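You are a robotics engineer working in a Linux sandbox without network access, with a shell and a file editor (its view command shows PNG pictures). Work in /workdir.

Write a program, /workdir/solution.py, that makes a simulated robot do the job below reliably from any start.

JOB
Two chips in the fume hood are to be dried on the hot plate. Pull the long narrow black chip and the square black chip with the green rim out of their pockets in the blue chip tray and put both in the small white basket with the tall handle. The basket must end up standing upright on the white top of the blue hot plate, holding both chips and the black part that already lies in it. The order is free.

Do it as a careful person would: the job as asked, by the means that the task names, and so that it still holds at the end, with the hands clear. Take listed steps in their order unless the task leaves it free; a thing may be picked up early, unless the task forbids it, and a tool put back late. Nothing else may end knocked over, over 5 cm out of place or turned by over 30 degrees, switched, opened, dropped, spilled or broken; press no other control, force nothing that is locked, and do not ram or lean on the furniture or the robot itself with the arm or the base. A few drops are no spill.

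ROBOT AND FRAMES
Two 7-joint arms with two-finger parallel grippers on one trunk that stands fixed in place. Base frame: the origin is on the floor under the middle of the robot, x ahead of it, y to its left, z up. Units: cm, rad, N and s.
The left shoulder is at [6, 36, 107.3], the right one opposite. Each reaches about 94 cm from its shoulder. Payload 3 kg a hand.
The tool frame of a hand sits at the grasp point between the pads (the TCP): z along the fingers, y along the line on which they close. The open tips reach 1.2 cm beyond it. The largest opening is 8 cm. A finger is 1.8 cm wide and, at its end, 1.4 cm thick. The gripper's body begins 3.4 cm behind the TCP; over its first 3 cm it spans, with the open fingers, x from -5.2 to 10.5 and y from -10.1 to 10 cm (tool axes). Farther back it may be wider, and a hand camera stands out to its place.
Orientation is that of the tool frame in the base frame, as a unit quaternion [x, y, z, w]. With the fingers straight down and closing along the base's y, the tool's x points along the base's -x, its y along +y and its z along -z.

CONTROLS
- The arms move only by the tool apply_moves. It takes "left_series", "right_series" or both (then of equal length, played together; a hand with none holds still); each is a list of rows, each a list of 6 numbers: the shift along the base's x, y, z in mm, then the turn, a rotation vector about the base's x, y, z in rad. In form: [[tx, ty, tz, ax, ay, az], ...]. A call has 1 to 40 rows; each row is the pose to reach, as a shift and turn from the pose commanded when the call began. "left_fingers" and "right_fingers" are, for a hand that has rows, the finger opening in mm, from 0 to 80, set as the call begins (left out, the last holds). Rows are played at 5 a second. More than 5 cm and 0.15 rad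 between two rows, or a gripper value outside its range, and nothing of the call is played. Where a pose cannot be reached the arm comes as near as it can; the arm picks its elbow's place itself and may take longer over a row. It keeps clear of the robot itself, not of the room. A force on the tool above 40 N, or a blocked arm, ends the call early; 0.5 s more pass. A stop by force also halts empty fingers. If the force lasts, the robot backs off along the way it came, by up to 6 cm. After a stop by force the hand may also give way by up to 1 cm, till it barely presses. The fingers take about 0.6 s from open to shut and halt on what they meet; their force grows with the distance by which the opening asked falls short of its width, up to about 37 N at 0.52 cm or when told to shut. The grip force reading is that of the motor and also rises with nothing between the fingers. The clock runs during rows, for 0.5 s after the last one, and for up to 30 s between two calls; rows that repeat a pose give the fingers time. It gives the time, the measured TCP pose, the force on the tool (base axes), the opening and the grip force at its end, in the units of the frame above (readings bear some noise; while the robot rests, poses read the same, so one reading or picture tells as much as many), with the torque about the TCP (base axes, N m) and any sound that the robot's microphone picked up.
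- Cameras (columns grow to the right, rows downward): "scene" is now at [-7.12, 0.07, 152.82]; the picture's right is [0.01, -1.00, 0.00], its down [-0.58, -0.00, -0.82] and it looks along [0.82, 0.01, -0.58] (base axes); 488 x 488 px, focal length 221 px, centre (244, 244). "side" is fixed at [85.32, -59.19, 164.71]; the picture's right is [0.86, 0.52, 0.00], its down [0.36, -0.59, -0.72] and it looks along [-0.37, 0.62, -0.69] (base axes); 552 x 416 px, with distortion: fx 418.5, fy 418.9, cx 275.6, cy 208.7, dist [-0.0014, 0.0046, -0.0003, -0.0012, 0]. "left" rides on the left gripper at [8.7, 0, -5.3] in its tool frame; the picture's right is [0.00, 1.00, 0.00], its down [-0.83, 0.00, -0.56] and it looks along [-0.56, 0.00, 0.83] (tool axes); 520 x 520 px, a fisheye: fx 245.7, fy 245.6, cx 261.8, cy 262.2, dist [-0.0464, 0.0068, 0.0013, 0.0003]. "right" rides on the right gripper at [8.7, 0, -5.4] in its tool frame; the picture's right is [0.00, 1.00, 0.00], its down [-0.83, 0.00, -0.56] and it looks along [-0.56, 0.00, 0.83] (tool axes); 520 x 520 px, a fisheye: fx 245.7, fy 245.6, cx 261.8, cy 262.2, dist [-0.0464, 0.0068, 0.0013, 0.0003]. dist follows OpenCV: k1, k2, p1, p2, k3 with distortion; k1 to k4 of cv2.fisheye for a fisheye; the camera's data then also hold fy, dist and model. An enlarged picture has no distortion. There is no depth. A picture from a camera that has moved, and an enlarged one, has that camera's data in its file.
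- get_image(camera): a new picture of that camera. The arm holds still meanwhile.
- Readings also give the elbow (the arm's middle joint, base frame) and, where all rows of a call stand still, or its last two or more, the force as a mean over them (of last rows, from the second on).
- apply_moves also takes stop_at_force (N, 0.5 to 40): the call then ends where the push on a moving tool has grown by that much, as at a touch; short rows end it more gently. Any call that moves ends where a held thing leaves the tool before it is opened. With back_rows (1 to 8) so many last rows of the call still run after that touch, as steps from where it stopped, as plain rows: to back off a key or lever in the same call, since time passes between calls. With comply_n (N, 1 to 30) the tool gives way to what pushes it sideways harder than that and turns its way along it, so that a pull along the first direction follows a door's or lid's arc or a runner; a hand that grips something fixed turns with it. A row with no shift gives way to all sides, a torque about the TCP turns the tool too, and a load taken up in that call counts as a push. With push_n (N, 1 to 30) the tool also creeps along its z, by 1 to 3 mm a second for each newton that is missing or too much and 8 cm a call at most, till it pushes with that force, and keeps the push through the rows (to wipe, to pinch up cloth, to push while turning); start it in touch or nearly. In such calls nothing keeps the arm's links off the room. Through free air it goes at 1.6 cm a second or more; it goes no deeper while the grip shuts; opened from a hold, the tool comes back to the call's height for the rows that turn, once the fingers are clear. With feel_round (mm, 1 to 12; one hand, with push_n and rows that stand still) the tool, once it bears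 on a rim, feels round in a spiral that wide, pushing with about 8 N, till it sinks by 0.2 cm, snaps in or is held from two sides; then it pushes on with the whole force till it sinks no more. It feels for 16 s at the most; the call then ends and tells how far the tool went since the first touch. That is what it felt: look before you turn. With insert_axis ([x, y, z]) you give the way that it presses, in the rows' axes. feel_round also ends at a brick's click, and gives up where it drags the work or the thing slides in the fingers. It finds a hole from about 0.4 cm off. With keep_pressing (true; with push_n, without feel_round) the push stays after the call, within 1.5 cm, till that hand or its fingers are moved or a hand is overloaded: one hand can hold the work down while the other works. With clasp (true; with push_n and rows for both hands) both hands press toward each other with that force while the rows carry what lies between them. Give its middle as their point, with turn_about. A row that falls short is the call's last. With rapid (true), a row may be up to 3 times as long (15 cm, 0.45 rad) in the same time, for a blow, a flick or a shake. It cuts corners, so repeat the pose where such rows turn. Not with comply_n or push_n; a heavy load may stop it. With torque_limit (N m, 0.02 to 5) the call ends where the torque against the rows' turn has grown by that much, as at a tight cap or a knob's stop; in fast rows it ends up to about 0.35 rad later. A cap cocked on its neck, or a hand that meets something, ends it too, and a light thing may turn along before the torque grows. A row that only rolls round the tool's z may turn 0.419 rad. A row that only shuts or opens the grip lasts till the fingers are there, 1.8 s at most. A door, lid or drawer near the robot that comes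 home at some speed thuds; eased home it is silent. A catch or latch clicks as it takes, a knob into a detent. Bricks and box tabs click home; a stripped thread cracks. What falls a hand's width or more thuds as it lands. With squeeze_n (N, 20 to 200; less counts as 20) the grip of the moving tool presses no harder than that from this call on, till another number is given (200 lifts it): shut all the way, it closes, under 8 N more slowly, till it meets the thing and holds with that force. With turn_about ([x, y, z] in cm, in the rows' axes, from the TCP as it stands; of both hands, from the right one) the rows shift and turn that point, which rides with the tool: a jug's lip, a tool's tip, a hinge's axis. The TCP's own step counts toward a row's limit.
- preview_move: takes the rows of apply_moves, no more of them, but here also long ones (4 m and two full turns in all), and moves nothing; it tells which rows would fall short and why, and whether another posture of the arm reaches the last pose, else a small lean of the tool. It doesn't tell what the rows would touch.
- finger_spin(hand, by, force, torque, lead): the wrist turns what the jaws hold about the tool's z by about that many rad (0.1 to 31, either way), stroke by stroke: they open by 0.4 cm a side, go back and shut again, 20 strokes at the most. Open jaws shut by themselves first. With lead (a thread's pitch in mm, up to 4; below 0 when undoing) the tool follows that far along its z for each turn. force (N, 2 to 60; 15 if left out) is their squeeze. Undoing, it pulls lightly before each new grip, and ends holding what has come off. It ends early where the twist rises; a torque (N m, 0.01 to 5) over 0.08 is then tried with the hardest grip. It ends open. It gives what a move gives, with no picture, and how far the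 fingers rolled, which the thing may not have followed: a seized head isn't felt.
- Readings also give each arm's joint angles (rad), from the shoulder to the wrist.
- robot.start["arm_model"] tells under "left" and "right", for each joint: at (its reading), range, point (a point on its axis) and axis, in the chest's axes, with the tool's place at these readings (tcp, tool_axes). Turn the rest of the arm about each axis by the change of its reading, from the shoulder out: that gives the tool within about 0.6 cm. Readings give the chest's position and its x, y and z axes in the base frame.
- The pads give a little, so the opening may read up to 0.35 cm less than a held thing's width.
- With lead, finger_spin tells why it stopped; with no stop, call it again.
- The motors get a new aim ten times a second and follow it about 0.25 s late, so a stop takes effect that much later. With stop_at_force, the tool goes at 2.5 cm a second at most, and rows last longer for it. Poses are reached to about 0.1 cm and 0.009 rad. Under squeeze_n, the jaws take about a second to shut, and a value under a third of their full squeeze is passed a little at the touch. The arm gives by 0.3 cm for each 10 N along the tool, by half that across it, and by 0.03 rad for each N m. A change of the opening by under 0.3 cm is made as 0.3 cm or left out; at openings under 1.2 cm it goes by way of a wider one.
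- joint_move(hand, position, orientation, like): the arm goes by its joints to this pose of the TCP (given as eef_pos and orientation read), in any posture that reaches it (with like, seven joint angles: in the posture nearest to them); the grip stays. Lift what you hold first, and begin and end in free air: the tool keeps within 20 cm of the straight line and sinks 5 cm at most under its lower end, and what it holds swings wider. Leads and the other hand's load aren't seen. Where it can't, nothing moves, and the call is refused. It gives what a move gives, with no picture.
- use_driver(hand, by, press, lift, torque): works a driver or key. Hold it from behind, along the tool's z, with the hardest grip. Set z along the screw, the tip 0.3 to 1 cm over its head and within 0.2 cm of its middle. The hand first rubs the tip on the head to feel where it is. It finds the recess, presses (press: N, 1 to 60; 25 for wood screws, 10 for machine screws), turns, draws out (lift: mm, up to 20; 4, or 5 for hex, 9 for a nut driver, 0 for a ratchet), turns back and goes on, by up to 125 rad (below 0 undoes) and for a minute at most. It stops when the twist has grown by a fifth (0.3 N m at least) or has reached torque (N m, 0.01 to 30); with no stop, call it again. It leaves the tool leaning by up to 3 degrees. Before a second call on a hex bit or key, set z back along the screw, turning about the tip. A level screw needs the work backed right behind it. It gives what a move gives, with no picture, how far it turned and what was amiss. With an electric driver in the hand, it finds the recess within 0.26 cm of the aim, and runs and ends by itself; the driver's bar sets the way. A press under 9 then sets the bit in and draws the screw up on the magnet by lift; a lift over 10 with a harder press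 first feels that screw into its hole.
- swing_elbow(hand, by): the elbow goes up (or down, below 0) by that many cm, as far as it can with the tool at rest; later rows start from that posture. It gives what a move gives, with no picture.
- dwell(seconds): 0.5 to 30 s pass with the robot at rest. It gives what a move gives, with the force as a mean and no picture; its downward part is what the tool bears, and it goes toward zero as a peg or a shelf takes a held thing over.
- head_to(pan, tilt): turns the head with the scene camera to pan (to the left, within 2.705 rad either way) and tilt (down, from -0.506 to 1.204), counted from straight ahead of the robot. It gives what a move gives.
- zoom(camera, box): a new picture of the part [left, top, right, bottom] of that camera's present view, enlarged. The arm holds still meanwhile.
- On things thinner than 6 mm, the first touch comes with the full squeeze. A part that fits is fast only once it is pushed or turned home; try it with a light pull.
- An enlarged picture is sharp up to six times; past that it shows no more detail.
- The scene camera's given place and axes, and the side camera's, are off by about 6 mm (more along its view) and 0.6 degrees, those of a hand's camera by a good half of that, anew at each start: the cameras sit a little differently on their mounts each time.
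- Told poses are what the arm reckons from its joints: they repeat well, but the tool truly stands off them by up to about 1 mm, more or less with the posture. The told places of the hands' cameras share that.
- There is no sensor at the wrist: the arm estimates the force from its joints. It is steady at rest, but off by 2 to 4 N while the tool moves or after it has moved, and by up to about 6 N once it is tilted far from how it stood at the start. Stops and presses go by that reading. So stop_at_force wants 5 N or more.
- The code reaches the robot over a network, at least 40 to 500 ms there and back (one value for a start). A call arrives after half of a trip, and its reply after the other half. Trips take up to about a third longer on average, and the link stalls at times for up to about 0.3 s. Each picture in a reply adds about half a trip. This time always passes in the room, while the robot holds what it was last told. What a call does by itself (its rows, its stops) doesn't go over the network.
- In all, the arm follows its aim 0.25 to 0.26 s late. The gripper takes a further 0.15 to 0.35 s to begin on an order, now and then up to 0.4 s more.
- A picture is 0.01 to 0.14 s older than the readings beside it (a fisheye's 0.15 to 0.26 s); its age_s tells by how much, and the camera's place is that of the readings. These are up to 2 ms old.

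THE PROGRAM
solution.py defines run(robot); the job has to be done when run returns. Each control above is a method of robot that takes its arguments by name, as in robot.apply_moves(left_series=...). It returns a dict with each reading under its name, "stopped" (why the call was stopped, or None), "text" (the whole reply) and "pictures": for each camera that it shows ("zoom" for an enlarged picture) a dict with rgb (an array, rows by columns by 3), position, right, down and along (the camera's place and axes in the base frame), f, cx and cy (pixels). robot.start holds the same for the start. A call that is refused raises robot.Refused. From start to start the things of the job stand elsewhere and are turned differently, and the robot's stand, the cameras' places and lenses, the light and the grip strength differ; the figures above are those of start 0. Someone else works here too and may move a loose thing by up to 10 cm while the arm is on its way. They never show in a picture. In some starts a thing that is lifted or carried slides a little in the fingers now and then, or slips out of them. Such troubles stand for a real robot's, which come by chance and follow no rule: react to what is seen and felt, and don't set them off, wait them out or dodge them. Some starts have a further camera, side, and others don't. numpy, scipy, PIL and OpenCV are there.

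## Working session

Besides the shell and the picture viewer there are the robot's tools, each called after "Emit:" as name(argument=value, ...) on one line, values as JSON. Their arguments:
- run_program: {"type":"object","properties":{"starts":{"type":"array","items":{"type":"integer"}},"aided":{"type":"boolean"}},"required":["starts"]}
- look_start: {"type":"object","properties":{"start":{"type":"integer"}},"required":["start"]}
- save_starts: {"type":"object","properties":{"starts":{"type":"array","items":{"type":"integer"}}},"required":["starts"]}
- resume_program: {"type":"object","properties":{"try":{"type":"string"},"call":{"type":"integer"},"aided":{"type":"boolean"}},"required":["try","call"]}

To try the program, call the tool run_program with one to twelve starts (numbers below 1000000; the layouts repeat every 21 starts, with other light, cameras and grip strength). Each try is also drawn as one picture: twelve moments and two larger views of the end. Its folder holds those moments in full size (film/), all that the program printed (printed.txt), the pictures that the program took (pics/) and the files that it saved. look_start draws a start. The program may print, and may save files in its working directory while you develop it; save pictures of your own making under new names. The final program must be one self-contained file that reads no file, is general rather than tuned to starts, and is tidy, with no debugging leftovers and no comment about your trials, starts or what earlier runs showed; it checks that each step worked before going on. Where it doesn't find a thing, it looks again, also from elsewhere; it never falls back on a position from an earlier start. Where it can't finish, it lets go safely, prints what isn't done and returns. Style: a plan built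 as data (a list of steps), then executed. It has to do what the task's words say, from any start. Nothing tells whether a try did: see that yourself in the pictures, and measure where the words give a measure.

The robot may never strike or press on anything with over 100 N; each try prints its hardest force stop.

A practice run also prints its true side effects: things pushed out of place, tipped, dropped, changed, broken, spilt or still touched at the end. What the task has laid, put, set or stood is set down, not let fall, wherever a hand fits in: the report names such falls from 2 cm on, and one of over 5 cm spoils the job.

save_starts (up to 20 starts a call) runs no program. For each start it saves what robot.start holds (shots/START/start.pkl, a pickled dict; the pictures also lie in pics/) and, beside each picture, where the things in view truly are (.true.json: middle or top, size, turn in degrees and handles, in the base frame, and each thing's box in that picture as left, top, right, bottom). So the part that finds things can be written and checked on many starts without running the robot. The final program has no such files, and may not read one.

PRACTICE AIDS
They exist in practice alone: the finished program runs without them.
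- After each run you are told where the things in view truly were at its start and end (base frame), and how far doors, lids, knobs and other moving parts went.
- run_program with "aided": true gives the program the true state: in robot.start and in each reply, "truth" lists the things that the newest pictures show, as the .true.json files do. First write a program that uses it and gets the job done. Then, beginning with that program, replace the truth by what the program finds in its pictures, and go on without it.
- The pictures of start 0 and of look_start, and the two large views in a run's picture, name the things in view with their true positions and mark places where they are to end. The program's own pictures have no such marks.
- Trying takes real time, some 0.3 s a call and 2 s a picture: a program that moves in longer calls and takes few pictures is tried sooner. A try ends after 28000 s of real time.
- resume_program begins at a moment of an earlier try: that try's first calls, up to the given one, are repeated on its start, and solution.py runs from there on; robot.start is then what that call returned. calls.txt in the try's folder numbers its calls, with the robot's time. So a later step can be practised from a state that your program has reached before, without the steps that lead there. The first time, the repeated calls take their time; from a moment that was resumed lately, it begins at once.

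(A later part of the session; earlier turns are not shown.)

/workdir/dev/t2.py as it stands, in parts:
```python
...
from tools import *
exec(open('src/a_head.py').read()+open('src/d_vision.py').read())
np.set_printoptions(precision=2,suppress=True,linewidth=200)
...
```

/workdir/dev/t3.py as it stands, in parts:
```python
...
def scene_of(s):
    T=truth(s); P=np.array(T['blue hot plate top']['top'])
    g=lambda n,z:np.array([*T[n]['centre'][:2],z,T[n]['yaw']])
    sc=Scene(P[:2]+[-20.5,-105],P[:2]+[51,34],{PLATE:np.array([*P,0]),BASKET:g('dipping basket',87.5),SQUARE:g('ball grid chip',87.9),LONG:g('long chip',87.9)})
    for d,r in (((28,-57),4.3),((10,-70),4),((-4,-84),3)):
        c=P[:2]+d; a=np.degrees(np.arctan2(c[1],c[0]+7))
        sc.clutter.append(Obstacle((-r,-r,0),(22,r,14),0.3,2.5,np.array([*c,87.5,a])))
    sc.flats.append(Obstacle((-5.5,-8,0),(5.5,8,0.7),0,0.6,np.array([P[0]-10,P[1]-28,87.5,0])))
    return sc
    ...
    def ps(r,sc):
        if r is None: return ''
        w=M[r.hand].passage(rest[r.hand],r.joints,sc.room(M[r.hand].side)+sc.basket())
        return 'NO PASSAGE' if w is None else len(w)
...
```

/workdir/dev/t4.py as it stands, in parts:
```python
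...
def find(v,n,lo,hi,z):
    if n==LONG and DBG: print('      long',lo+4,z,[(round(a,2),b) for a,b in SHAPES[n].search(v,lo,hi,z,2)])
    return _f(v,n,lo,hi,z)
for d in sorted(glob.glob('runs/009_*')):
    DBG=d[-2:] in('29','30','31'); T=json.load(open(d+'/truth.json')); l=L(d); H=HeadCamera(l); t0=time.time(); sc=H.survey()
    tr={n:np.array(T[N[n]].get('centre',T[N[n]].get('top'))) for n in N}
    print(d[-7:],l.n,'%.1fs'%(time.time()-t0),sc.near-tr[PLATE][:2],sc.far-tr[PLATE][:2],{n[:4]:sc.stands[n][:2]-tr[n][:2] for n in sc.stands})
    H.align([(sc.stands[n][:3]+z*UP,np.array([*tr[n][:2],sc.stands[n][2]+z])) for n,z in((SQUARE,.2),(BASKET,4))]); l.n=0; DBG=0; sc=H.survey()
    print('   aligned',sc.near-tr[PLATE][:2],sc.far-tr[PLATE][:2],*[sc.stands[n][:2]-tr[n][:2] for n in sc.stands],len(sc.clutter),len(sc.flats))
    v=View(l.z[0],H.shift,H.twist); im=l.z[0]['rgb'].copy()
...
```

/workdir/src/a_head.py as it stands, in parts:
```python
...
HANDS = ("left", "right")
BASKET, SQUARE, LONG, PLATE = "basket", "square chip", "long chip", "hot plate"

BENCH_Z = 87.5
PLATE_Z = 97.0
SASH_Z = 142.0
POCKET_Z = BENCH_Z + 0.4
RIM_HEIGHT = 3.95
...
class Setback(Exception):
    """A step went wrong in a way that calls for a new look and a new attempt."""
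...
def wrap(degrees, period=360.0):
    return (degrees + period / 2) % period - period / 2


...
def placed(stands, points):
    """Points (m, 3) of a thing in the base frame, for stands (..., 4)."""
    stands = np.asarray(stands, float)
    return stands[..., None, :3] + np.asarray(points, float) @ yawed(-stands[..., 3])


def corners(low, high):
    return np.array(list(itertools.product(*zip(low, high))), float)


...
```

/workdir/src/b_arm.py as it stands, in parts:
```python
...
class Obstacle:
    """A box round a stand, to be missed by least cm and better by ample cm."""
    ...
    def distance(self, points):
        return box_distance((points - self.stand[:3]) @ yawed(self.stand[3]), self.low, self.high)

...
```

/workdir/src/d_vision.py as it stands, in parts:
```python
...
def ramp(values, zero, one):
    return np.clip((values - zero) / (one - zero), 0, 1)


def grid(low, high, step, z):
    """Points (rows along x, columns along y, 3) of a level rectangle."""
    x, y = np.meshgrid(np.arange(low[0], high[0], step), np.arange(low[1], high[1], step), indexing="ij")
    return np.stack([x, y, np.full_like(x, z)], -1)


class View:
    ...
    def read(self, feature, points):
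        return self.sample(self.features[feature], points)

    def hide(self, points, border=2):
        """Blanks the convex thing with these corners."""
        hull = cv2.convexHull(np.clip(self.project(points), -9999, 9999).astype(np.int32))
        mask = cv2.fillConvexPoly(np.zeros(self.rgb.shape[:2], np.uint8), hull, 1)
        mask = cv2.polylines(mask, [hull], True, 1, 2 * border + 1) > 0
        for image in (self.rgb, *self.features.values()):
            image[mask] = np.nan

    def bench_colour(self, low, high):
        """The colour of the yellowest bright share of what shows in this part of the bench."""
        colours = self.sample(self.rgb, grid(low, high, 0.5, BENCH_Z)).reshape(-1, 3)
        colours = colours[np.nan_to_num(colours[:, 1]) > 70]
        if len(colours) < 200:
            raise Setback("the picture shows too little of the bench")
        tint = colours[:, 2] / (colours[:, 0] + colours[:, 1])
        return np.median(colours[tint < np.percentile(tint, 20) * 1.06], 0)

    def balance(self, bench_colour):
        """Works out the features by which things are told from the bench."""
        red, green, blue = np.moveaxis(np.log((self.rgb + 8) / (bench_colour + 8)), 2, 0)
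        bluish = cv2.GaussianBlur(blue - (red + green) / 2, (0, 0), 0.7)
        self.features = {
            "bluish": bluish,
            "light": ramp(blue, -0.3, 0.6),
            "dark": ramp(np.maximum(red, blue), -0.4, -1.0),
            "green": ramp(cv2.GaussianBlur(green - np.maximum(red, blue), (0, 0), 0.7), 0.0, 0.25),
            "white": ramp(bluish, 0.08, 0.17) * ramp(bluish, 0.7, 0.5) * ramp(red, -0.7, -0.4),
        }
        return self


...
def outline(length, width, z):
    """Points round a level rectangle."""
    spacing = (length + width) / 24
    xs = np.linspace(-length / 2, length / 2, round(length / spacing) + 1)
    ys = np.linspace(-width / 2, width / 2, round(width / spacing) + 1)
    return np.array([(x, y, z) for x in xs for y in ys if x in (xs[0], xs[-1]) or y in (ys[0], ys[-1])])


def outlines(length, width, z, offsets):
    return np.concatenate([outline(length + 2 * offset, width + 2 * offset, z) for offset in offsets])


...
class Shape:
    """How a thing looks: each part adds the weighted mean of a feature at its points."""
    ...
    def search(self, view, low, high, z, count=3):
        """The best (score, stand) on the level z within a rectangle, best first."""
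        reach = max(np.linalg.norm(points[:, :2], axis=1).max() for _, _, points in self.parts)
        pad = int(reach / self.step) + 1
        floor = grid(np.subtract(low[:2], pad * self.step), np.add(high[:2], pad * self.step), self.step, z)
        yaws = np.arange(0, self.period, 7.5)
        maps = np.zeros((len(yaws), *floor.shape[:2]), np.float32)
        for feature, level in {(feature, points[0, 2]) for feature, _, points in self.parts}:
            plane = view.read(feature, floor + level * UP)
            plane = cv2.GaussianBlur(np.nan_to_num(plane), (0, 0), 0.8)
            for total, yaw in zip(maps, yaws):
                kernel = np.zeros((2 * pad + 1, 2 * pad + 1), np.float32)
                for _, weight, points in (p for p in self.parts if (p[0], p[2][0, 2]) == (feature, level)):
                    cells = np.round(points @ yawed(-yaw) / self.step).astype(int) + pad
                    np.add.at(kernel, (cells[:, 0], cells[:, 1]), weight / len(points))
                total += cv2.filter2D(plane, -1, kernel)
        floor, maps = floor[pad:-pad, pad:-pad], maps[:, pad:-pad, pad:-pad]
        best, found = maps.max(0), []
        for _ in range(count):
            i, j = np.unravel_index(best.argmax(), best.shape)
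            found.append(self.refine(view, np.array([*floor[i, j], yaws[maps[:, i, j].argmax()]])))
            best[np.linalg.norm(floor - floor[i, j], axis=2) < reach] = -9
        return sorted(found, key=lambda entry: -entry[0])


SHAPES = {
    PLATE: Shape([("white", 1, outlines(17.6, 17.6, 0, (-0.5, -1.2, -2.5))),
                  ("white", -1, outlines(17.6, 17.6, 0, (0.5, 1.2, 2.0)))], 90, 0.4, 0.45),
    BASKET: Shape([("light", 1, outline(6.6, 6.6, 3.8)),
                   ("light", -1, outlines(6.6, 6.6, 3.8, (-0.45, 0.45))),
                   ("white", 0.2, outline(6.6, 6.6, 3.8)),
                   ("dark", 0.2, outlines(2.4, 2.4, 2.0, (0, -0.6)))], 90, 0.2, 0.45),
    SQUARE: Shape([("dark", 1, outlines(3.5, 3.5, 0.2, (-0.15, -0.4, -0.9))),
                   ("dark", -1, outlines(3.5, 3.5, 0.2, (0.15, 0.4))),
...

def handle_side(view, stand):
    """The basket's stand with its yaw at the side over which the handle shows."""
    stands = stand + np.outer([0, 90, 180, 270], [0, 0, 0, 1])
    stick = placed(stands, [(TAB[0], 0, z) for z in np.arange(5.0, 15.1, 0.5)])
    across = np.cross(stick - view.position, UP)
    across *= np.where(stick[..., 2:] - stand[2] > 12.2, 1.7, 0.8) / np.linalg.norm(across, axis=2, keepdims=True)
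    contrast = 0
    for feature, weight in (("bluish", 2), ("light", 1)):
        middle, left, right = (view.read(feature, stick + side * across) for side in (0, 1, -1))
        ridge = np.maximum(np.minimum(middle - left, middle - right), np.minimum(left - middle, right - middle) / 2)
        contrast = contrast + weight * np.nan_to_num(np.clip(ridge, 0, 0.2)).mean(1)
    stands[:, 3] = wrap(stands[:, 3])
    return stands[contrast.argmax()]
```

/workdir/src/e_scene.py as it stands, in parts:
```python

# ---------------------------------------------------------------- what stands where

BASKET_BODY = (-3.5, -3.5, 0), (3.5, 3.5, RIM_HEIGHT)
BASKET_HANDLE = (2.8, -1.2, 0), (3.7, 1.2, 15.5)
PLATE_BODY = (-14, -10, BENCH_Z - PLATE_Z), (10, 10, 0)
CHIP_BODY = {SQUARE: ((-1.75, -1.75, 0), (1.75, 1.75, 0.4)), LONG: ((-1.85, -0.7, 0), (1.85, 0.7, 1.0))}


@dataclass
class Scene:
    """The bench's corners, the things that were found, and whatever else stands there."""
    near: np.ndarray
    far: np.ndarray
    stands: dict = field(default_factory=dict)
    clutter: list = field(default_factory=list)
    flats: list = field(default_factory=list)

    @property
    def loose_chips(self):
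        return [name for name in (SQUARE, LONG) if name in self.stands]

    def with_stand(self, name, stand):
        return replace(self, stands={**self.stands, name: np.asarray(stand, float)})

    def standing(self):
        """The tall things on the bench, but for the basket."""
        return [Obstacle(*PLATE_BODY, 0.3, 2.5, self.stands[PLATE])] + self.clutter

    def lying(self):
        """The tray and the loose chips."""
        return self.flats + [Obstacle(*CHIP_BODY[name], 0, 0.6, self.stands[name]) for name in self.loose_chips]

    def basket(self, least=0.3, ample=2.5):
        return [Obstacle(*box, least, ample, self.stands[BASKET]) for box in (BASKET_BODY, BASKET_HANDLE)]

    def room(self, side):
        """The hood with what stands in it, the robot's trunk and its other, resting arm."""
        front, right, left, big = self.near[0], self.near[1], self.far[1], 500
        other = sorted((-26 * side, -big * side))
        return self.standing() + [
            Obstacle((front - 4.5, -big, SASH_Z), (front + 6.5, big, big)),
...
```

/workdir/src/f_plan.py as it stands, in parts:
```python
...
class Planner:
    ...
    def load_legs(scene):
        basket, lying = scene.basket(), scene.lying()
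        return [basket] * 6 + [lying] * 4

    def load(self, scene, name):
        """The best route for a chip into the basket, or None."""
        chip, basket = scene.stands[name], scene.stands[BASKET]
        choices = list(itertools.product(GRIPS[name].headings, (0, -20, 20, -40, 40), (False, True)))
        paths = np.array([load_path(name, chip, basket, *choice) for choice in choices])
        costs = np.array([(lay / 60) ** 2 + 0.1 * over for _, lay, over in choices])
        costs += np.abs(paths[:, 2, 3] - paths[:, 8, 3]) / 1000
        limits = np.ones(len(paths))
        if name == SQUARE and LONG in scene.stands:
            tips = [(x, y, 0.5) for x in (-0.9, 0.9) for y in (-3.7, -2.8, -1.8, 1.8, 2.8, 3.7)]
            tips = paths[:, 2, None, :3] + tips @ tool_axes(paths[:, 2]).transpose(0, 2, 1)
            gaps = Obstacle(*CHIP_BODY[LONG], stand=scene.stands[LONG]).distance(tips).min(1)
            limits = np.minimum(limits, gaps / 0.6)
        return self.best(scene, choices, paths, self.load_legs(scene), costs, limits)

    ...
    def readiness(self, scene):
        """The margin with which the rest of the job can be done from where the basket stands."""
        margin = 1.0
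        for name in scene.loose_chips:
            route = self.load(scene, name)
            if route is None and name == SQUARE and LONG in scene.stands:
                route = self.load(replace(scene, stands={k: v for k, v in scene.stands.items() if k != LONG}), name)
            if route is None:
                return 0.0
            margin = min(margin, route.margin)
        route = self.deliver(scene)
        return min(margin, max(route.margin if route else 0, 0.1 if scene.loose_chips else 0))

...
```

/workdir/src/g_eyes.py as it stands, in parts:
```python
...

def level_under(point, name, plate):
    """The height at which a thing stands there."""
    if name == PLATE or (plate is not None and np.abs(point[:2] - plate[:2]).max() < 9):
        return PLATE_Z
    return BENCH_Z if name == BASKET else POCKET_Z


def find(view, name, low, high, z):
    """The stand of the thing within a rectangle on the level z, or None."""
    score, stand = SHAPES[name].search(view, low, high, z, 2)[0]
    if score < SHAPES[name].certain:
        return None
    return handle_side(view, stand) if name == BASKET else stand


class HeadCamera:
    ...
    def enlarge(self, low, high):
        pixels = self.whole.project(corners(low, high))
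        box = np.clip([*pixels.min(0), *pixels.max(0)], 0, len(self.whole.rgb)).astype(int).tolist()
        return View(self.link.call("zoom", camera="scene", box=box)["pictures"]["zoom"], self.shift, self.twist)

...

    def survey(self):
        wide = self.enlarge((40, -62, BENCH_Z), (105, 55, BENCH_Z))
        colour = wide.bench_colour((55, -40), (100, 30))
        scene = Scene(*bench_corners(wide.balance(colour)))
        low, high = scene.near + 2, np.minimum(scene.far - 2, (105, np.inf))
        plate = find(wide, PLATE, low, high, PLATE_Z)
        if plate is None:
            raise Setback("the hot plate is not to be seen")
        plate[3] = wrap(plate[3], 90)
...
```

View /workdir/pics/s1.png

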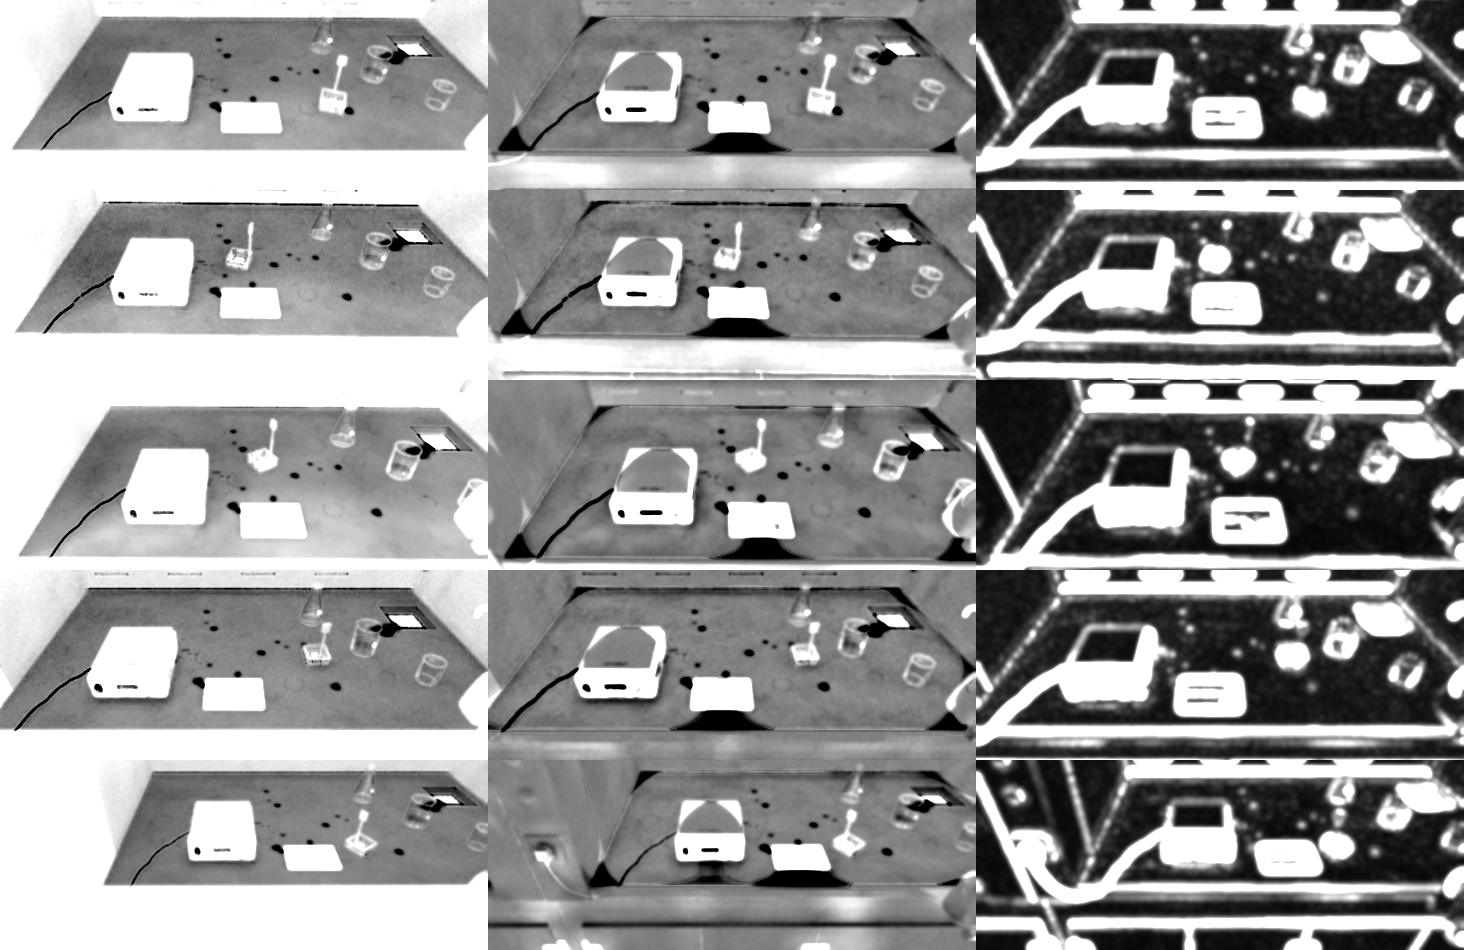

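```bash
cd /workdir && python3 - <<'EOF'
s=open('src/a_head.py').read()
s=s.replace('BASKET, SQUARE, LONG, PLATE = "basket", "square chip", "long chip", "hot plate"','BASKET, SQUARE, LONG, PLATE, TRAY = "basket", "square chip", "long chip", "hot plate", "tray"')
open('src/a_head.py','w').write(s)

s=open('src/d_vision.py').read()
s=s.replace('''def grid(low''','''def blur(image, sigma):
    return cv2.GaussianBlur(image, (0, 0), sigma)


def grid(low''')
s=s.replace("cv2.GaussianBlur(blue - (red + green) / 2, (0, 0), 0.7)","blur(blue - (red + green) / 2, 0.7)")
s=s.replace("cv2.GaussianBlur(green - np.maximum(red, blue), (0, 0), 0.7)","blur(green - np.maximum(red, blue), 0.7)")
s=s.replace("cv2.GaussianBlur(np.nan_to_num(plane), (0, 0), 0.8)","blur(np.nan_to_num(plane), 0.8)")
s=s.replace('''            "light": ramp''','''            "edgy": np.sqrt(blur((blur(red, 0.8) - blur(red, 2.0)) ** 2, 2.0)),
            "blue": ramp(bluish, 0.45, 0.8),
            "light": ramp''')
s=s.replace("np.percentile(tint, 20) * 1.06","np.percentile(tint, 20) * 1.12")
i=s.index("    SQUARE: Shape("); j=s.index("def handle_side")
s=s[:i]+'''    TRAY: Shape([("blue", 1, outlines(11, 16, 0.5, (-0.4, -1.2, -3.0))),
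                 ("blue", -1, outlines(11, 16, 0.5, (0.5, 1.2)))], 180, 0.4, 0.45),
    SQUARE: Shape([("dark", 1, outlines(3.5, 3.5, 0.25, (-0.15, -0.4, -0.9))),
                   ("dark", -1, outlines(3.5, 3.5, 0.25, (0.15, 0.4))),
                   ("dark", -0.6, outline(5.5, 5.5, 0.25)),
                   ("green", 0.5, outline(3.2, 3.2, 0.25))], 90, 0.15, 0.75),
    LONG: Shape([("dark", 1, outlines(3.7, 1.4, 0.6, (-0.1, -0.3, -0.5))),
                 ("dark", -0.7, outlines(3.7, 1.4, 0.6, (0.2, 0.45, 0.7))),
                 ("dark", -0.7, outline(6.0, 4.0, 0.6)),
                 ("dark", -0.4, corners((-2.4, -0.3, 0.6), (2.4, 0.3, 0.6)))], 180, 0.15, 0.5),
}


'''+s[j:]
open('src/d_vision.py','w').write(s)

s='''

# ---------------------------------------------------------------- what stands where

BODIES = {      # boxes (low, high) round each thing's stand
    BASKET: [((-3.5, -3.5, 0), (3.5, 3.5, RIM_HEIGHT)), ((2.8, -1.2, 0), (3.7, 1.2, 15.5))],
    PLATE: [((-14, -10, BENCH_Z - PLATE_Z), (10, 10, 0))],
    TRAY: [((-5.5, -8, 0), (5.5, 8, 0.7))],
    SQUARE: [((-1.75, -1.75, 0), (1.75, 1.75, 0.4))],
    LONG: [((-1.85, -0.7, 0), (1.85, 0.7, 1.0))],
}


@dataclass
class Scene:
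    """The bench's corners, the things that were found, and whatever else stands there."""
    near: np.ndarray
    far: np.ndarray
    stands: dict = field(default_factory=dict)
    clutter: list = field(default_factory=list)

    @property
    def loose_chips(self):
        return [name for name in (SQUARE, LONG) if name in self.stands]

    def with_stand(self, name, stand):
        return replace(self, stands={**self.stands, name: np.asarray(stand, float)})

    def without(self, name):
        return replace(self, stands={other: stand for other, stand in self.stands.items() if other != name})

    def boxes(self, names, least=0.3, ample=2.5):
        return [Obstacle(*box, least, ample, self.stands[name])
                for name in names if name in self.stands for box in BODIES[name]]

    def covers(self, name, point, grow=0.0):
        """Whether the point lies above or below the thing."""
        return any(box.distance(np.array([*point[:2], box.stand[2]])) <= grow for box in self.boxes([name]))

    def standing(self):
        """The tall things on the bench, but for the basket."""
        return self.boxes([PLATE]) + self.clutter

    def lying(self):
        return self.boxes([TRAY, SQUARE, LONG], 0, 0.6)

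    def room(self, side):
        """The hood with what stands in it, the robot's trunk and its other, resting arm."""
        front, right, left, big = self.near[0], self.near[1], self.far[1], 500
        other = sorted((-26 * side, -big * side))
        return self.standing() + [
            Obstacle((front - 4.5, -big, SASH_Z), (front + 6.5, big, big)),
            Obstacle((front - 6, -big, 0), (big, big, BENCH_Z), -0.3, 0.1),
            Obstacle((front - 7, left, 0), (big, big, big), 0, 2),
            Obstacle((front - 7, -big, 0), (big, right, big), 0, 2),
            Obstacle((-22, -11, 0), (2, 11, 165), 0, 2),
            Obstacle((-40, other[0], 0), (30, other[1], 150), 0, 2)]


def hide_thing(view, name, stand, grow=0.0, border=1):
    for low, high in BODIES[name]:
        view.hide(placed(stand, corners(np.subtract(low, grow), np.add(high, grow))), border)


def bench_corners(view):
    """The near right and far left corners of the largest even, bench-coloured stretch."""
    floor = grid((20, -110), (135, 90), 0.5, BENCH_Z)
    bluish = blur(np.nan_to_num(view.read("bluish", floor), nan=1), 1.0)
    plain = ndimage.binary_opening((bluish < 0.14) & (np.hypot(*np.gradient(bluish)) < 0.012), iterations=2)
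    labels, count = ndimage.label(plain)
    if count == 0:
        raise Setback("the bench is not to be seen")
    points = floor[labels == np.bincount(labels[plain]).argmax()][:, :2]
    return np.percentile(points, 0.3, axis=0) - 1.5, np.percentile(points, 99.7, axis=0) + 1.5


def find_clutter(view, scene):
    """Boxes, as tall as glassware, round all else that shows edges and is no stain."""
    for name, stand in scene.stands.items():
        hide_thing(view, name, stand, 0.5, 5)
    step = 0.4
    floor = grid(scene.near + 5, scene.far - 6, step, BENCH_Z)
    stains = ndimage.binary_dilation(view.read("bluish", floor) < -0.07, iterations=2)
    edges = ndimage.binary_opening((view.read("edgy", floor) > 0.016) & ~stains, iterations=3)
    labels, count = ndimage.label(ndimage.binary_closing(edges, np.ones((3, 3)), 3))
    boxes = []
    for blob in (labels == label for label in range(1, count + 1)):
        (x, y), size, yaw = cv2.minAreaRect(floor[blob][:, :2].astype(np.float32))
        if blob.sum() * step ** 2 > 25 and min(size) > 4.5:
            half = np.array(size) / 2
            boxes.append(Obstacle((*-half, 0), (*half, 14), 0.3, 2.5, np.array([x, y, BENCH_Z, yaw])))
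    return boxes
'''
open('src/e_scene.py','w').write(s)

s=open('src/f_plan.py').read()
s=s.replace("scene.basket(), scene.lying()","scene.boxes([BASKET]), scene.lying()")
s=s.replace("Obstacle(*CHIP_BODY[LONG], stand=scene.stands[LONG]).distance(tips)","scene.boxes([LONG])[0].distance(tips)")
s=s.replace("replace(scene, stands={k: v for k, v in scene.stands.items() if k != LONG})","scene.without(LONG)")
open('src/f_plan.py','w').write(s)

s=open('src/g_eyes.py').read()
i=s.index("def level_under"); j=s.index("def find(view")
s=s[:i]+s[j:]
i=s.index("    def survey(self)")
s=s[:i]+'''    def confirm(self, name, hints, scene, colour):
        """Enlarges the likeliest places in turn, till one of them shows the thing."""
        for score, hint in sorted(hints, key=lambda entry: -entry[0]):
            if score < 0.2 or scene.covers(BASKET, hint):
                continue
            close = self.enlarge(hint[:3] - [8, 8, 0], hint[:3] + [8, 8, 16 * (name == BASKET)]).balance(colour)
            for other in {BASKET, SQUARE} & set(scene.stands):
                hide_thing(close, other, scene.stands[other], 0.1)
            stand = find(close, name, hint[:2] - 3, hint[:2] + 3, hint[2])
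            if stand is not None:
                return stand
        return None

    def survey(self):
        wide = self.enlarge((40, -62, BENCH_Z), (105, 55, BENCH_Z))
        colour = wide.bench_colour((55, -40), (100, 30))
        scene = Scene(*bench_corners(wide.balance(colour)))
        low, high = scene.near + 2, np.minimum(scene.far - 2, (105, np.inf))
        plate = find(wide, PLATE, low, high, PLATE_Z)
        if plate is None:
            raise Setback("the hot plate is not to be seen")
        scene.stands[PLATE] = plate = np.array([*plate[:3], wrap(plate[3], 90)])
        on_plate = {name: SHAPES[name].search(wide, plate[:2] - 8, plate[:2] + 8, PLATE_Z, 1)
                    for name in (BASKET, SQUARE, LONG)}
        hide_thing(wide, PLATE, plate, 1.0)
        tray = find(wide, TRAY, low, high, BENCH_Z)
        if tray is not None:
            scene.stands[TRAY] = tray
        for name, level in ((BASKET, BENCH_Z), (SQUARE, POCKET_Z), (LONG, POCKET_Z)):
            stand = self.confirm(name, on_plate[name] + SHAPES[name].search(wide, low, high, level), scene, colour)
            if stand is not None:
                scene.stands[name] = stand
                hide_thing(wide, name, stand, 0.8 if name == BASKET else 0.0, 0)
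        scene.clutter = find_clutter(wide, scene)
        return scene
'''
open('src/g_eyes.py','w').write(s)
s=open('dev/t3.py').read()
s=s.replace("sc.flats.append(Obstacle((-5.5,-8,0),(5.5,8,0.7),0,0.6,np.array([P[0]-10,P[1]-28,87.5,0])))","sc.stands[TRAY]=np.array([P[0]-10,P[1]-28,87.5,0])").replace("sc.basket()","sc.boxes([BASKET])")
open('dev/t3.py','w').write(s)
s=open('dev/t4.py').read()
s=s.replace("    print(d[-7:]","    tr[TRAY]=tr[PLATE]-[10,28,0]\n    print(d[-7:]").replace(",len(sc.flats)","").replace("sc.flats","sc.boxes([TRAY])").replace("DBG=d[-2:] in('29','30','31')","DBG=0").replace("{n[:4]:sc.stands[n][:2]-tr[n][:2] for n in sc.stands}","list(sc.stands)")
open('dev/t4.py','w').write(s)
EOF
python3 dev/t4.py | sed 's/array//g; s/np.float64//g'
```

```text
start21 4 1.5s [ -23.  -103.5] [52.5 35. ] ['hot plate', 'tray', 'basket', 'square chip', 'long chip']
   aligned [ -21.5 -105.5] [56.  35.5] [-0.8  1.5] [0.4 0.1] [-0.2  0. ] [ 0.3 -0. ] [0.5 0.2] 3
start22 4 1.6s [ -23.  -101.5] [48.5 33. ] ['hot plate', 'tray', 'basket', 'square chip', 'long chip']
   aligned [ -21.5 -104.5] [52.5 33.5] [-0.3  0.1] [ 0.5 -0.2] [-0.4  0.3] [ 0.3 -0.2] [ 0.6 -0.2] 4
start23 4 1.9s [ -22.  -106.5] [53.  33.5] ['hot plate', 'tray', 'basket', 'square chip', 'long chip']
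   aligned [ -21.5 -105.5] [54.5 34.5] [1.4 0.5] [ 0.4 -0. ] [-0.3  0. ] [ 0.2 -0. ] [ 0.7 -0.2] 3
start24 4 1.6s [-23.5 -99. ] [50.5 34.2] ['hot plate', 'tray', 'basket', 'square chip', 'long chip']
   aligned [ -21.  -104.5] [56.  34.5] [0.9 0.2] [ 0.7 -0.2] [-0.3  0.1] [ 0.5 -0.2] [ 0.7 -0.1] 3
start25 4 1.6s [ -21.5 -104.5] [55.5 35. ] ['hot plate', 'tray', 'basket', 'square chip', 'long chip']
   aligned [ -21.5 -105. ] [56. 35.] [1.5 0.6] [0.5 0.1] [-0.2  0. ] [0.2 0. ] [1.  0.1] 3
start26 4 1.6s [ -20.5 -105.5] [54.5 33. ] ['hot plate', 'tray', 'basket', 'square chip', 'long chip']
   aligned [ -21.5 -105.5] [54. 33.] [ 0.  -0.3] [ 0.5 -0.1] [-0.4  0.2] [ 0.4 -0.2] [ 0.6 -0.1] 5
start27 4 1.7s [ -22. -106.] [52.5 32. ] ['hot plate', 'tray', 'basket', 'square chip', 'long chip']
   aligned [ -21.5 -105. ] [55. 34.] [-0.3  0.2] [ 0.5 -0.1] [-0.2  0.2] [ 0.4 -0.2] [ 0.3 -0.2] 4
start28 4 1.8s [ -22.5 -105. ] [54.  34.5] ['hot plate', 'tray', 'basket', 'square chip', 'long chip']
   aligned [ -22. -106.] [56.  35.1] [-0.5  0.9] [0.2 0. ] [-0.1  0.1] [ 0.1 -0.1] [ 0.3 -0.1] 3
start29 4 1.7s [ -21.5 -103. ] [53.5 33.5] ['hot plate', 'tray', 'basket', 'square chip', 'long chip']
   aligned [ -21.5 -104. ] [55. 34.] [ 1.4 -0.4] [ 0.6 -0. ] [-0.5  0. ] [ 0.4 -0. ] [ 0.6 -0.2] 4
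start30 4 1.6s [ -21.  -105.5] [55.5 35. ] ['hot plate', 'tray', 'basket', 'square chip', 'long chip']
   aligned [ -21.5 -105.5] [54.5 34.5] [-0.5  0.6] [0.5 0. ] [-0.2  0.1] [ 0.2 -0.1] [ 0.2 -0.2] 5
start31 4 1.4s [-24.  -99.5] [48.5 33.5] ['hot plate', 'tray', 'basket', 'square chip', 'long chip']
   aligned [ -21.5 -105. ] [56. 34.] [-0.8  0.4] [ 0.5 -0.1] [-0.3  0.1] [ 0.3 -0.1] [ 0.5 -0.1] 4
```

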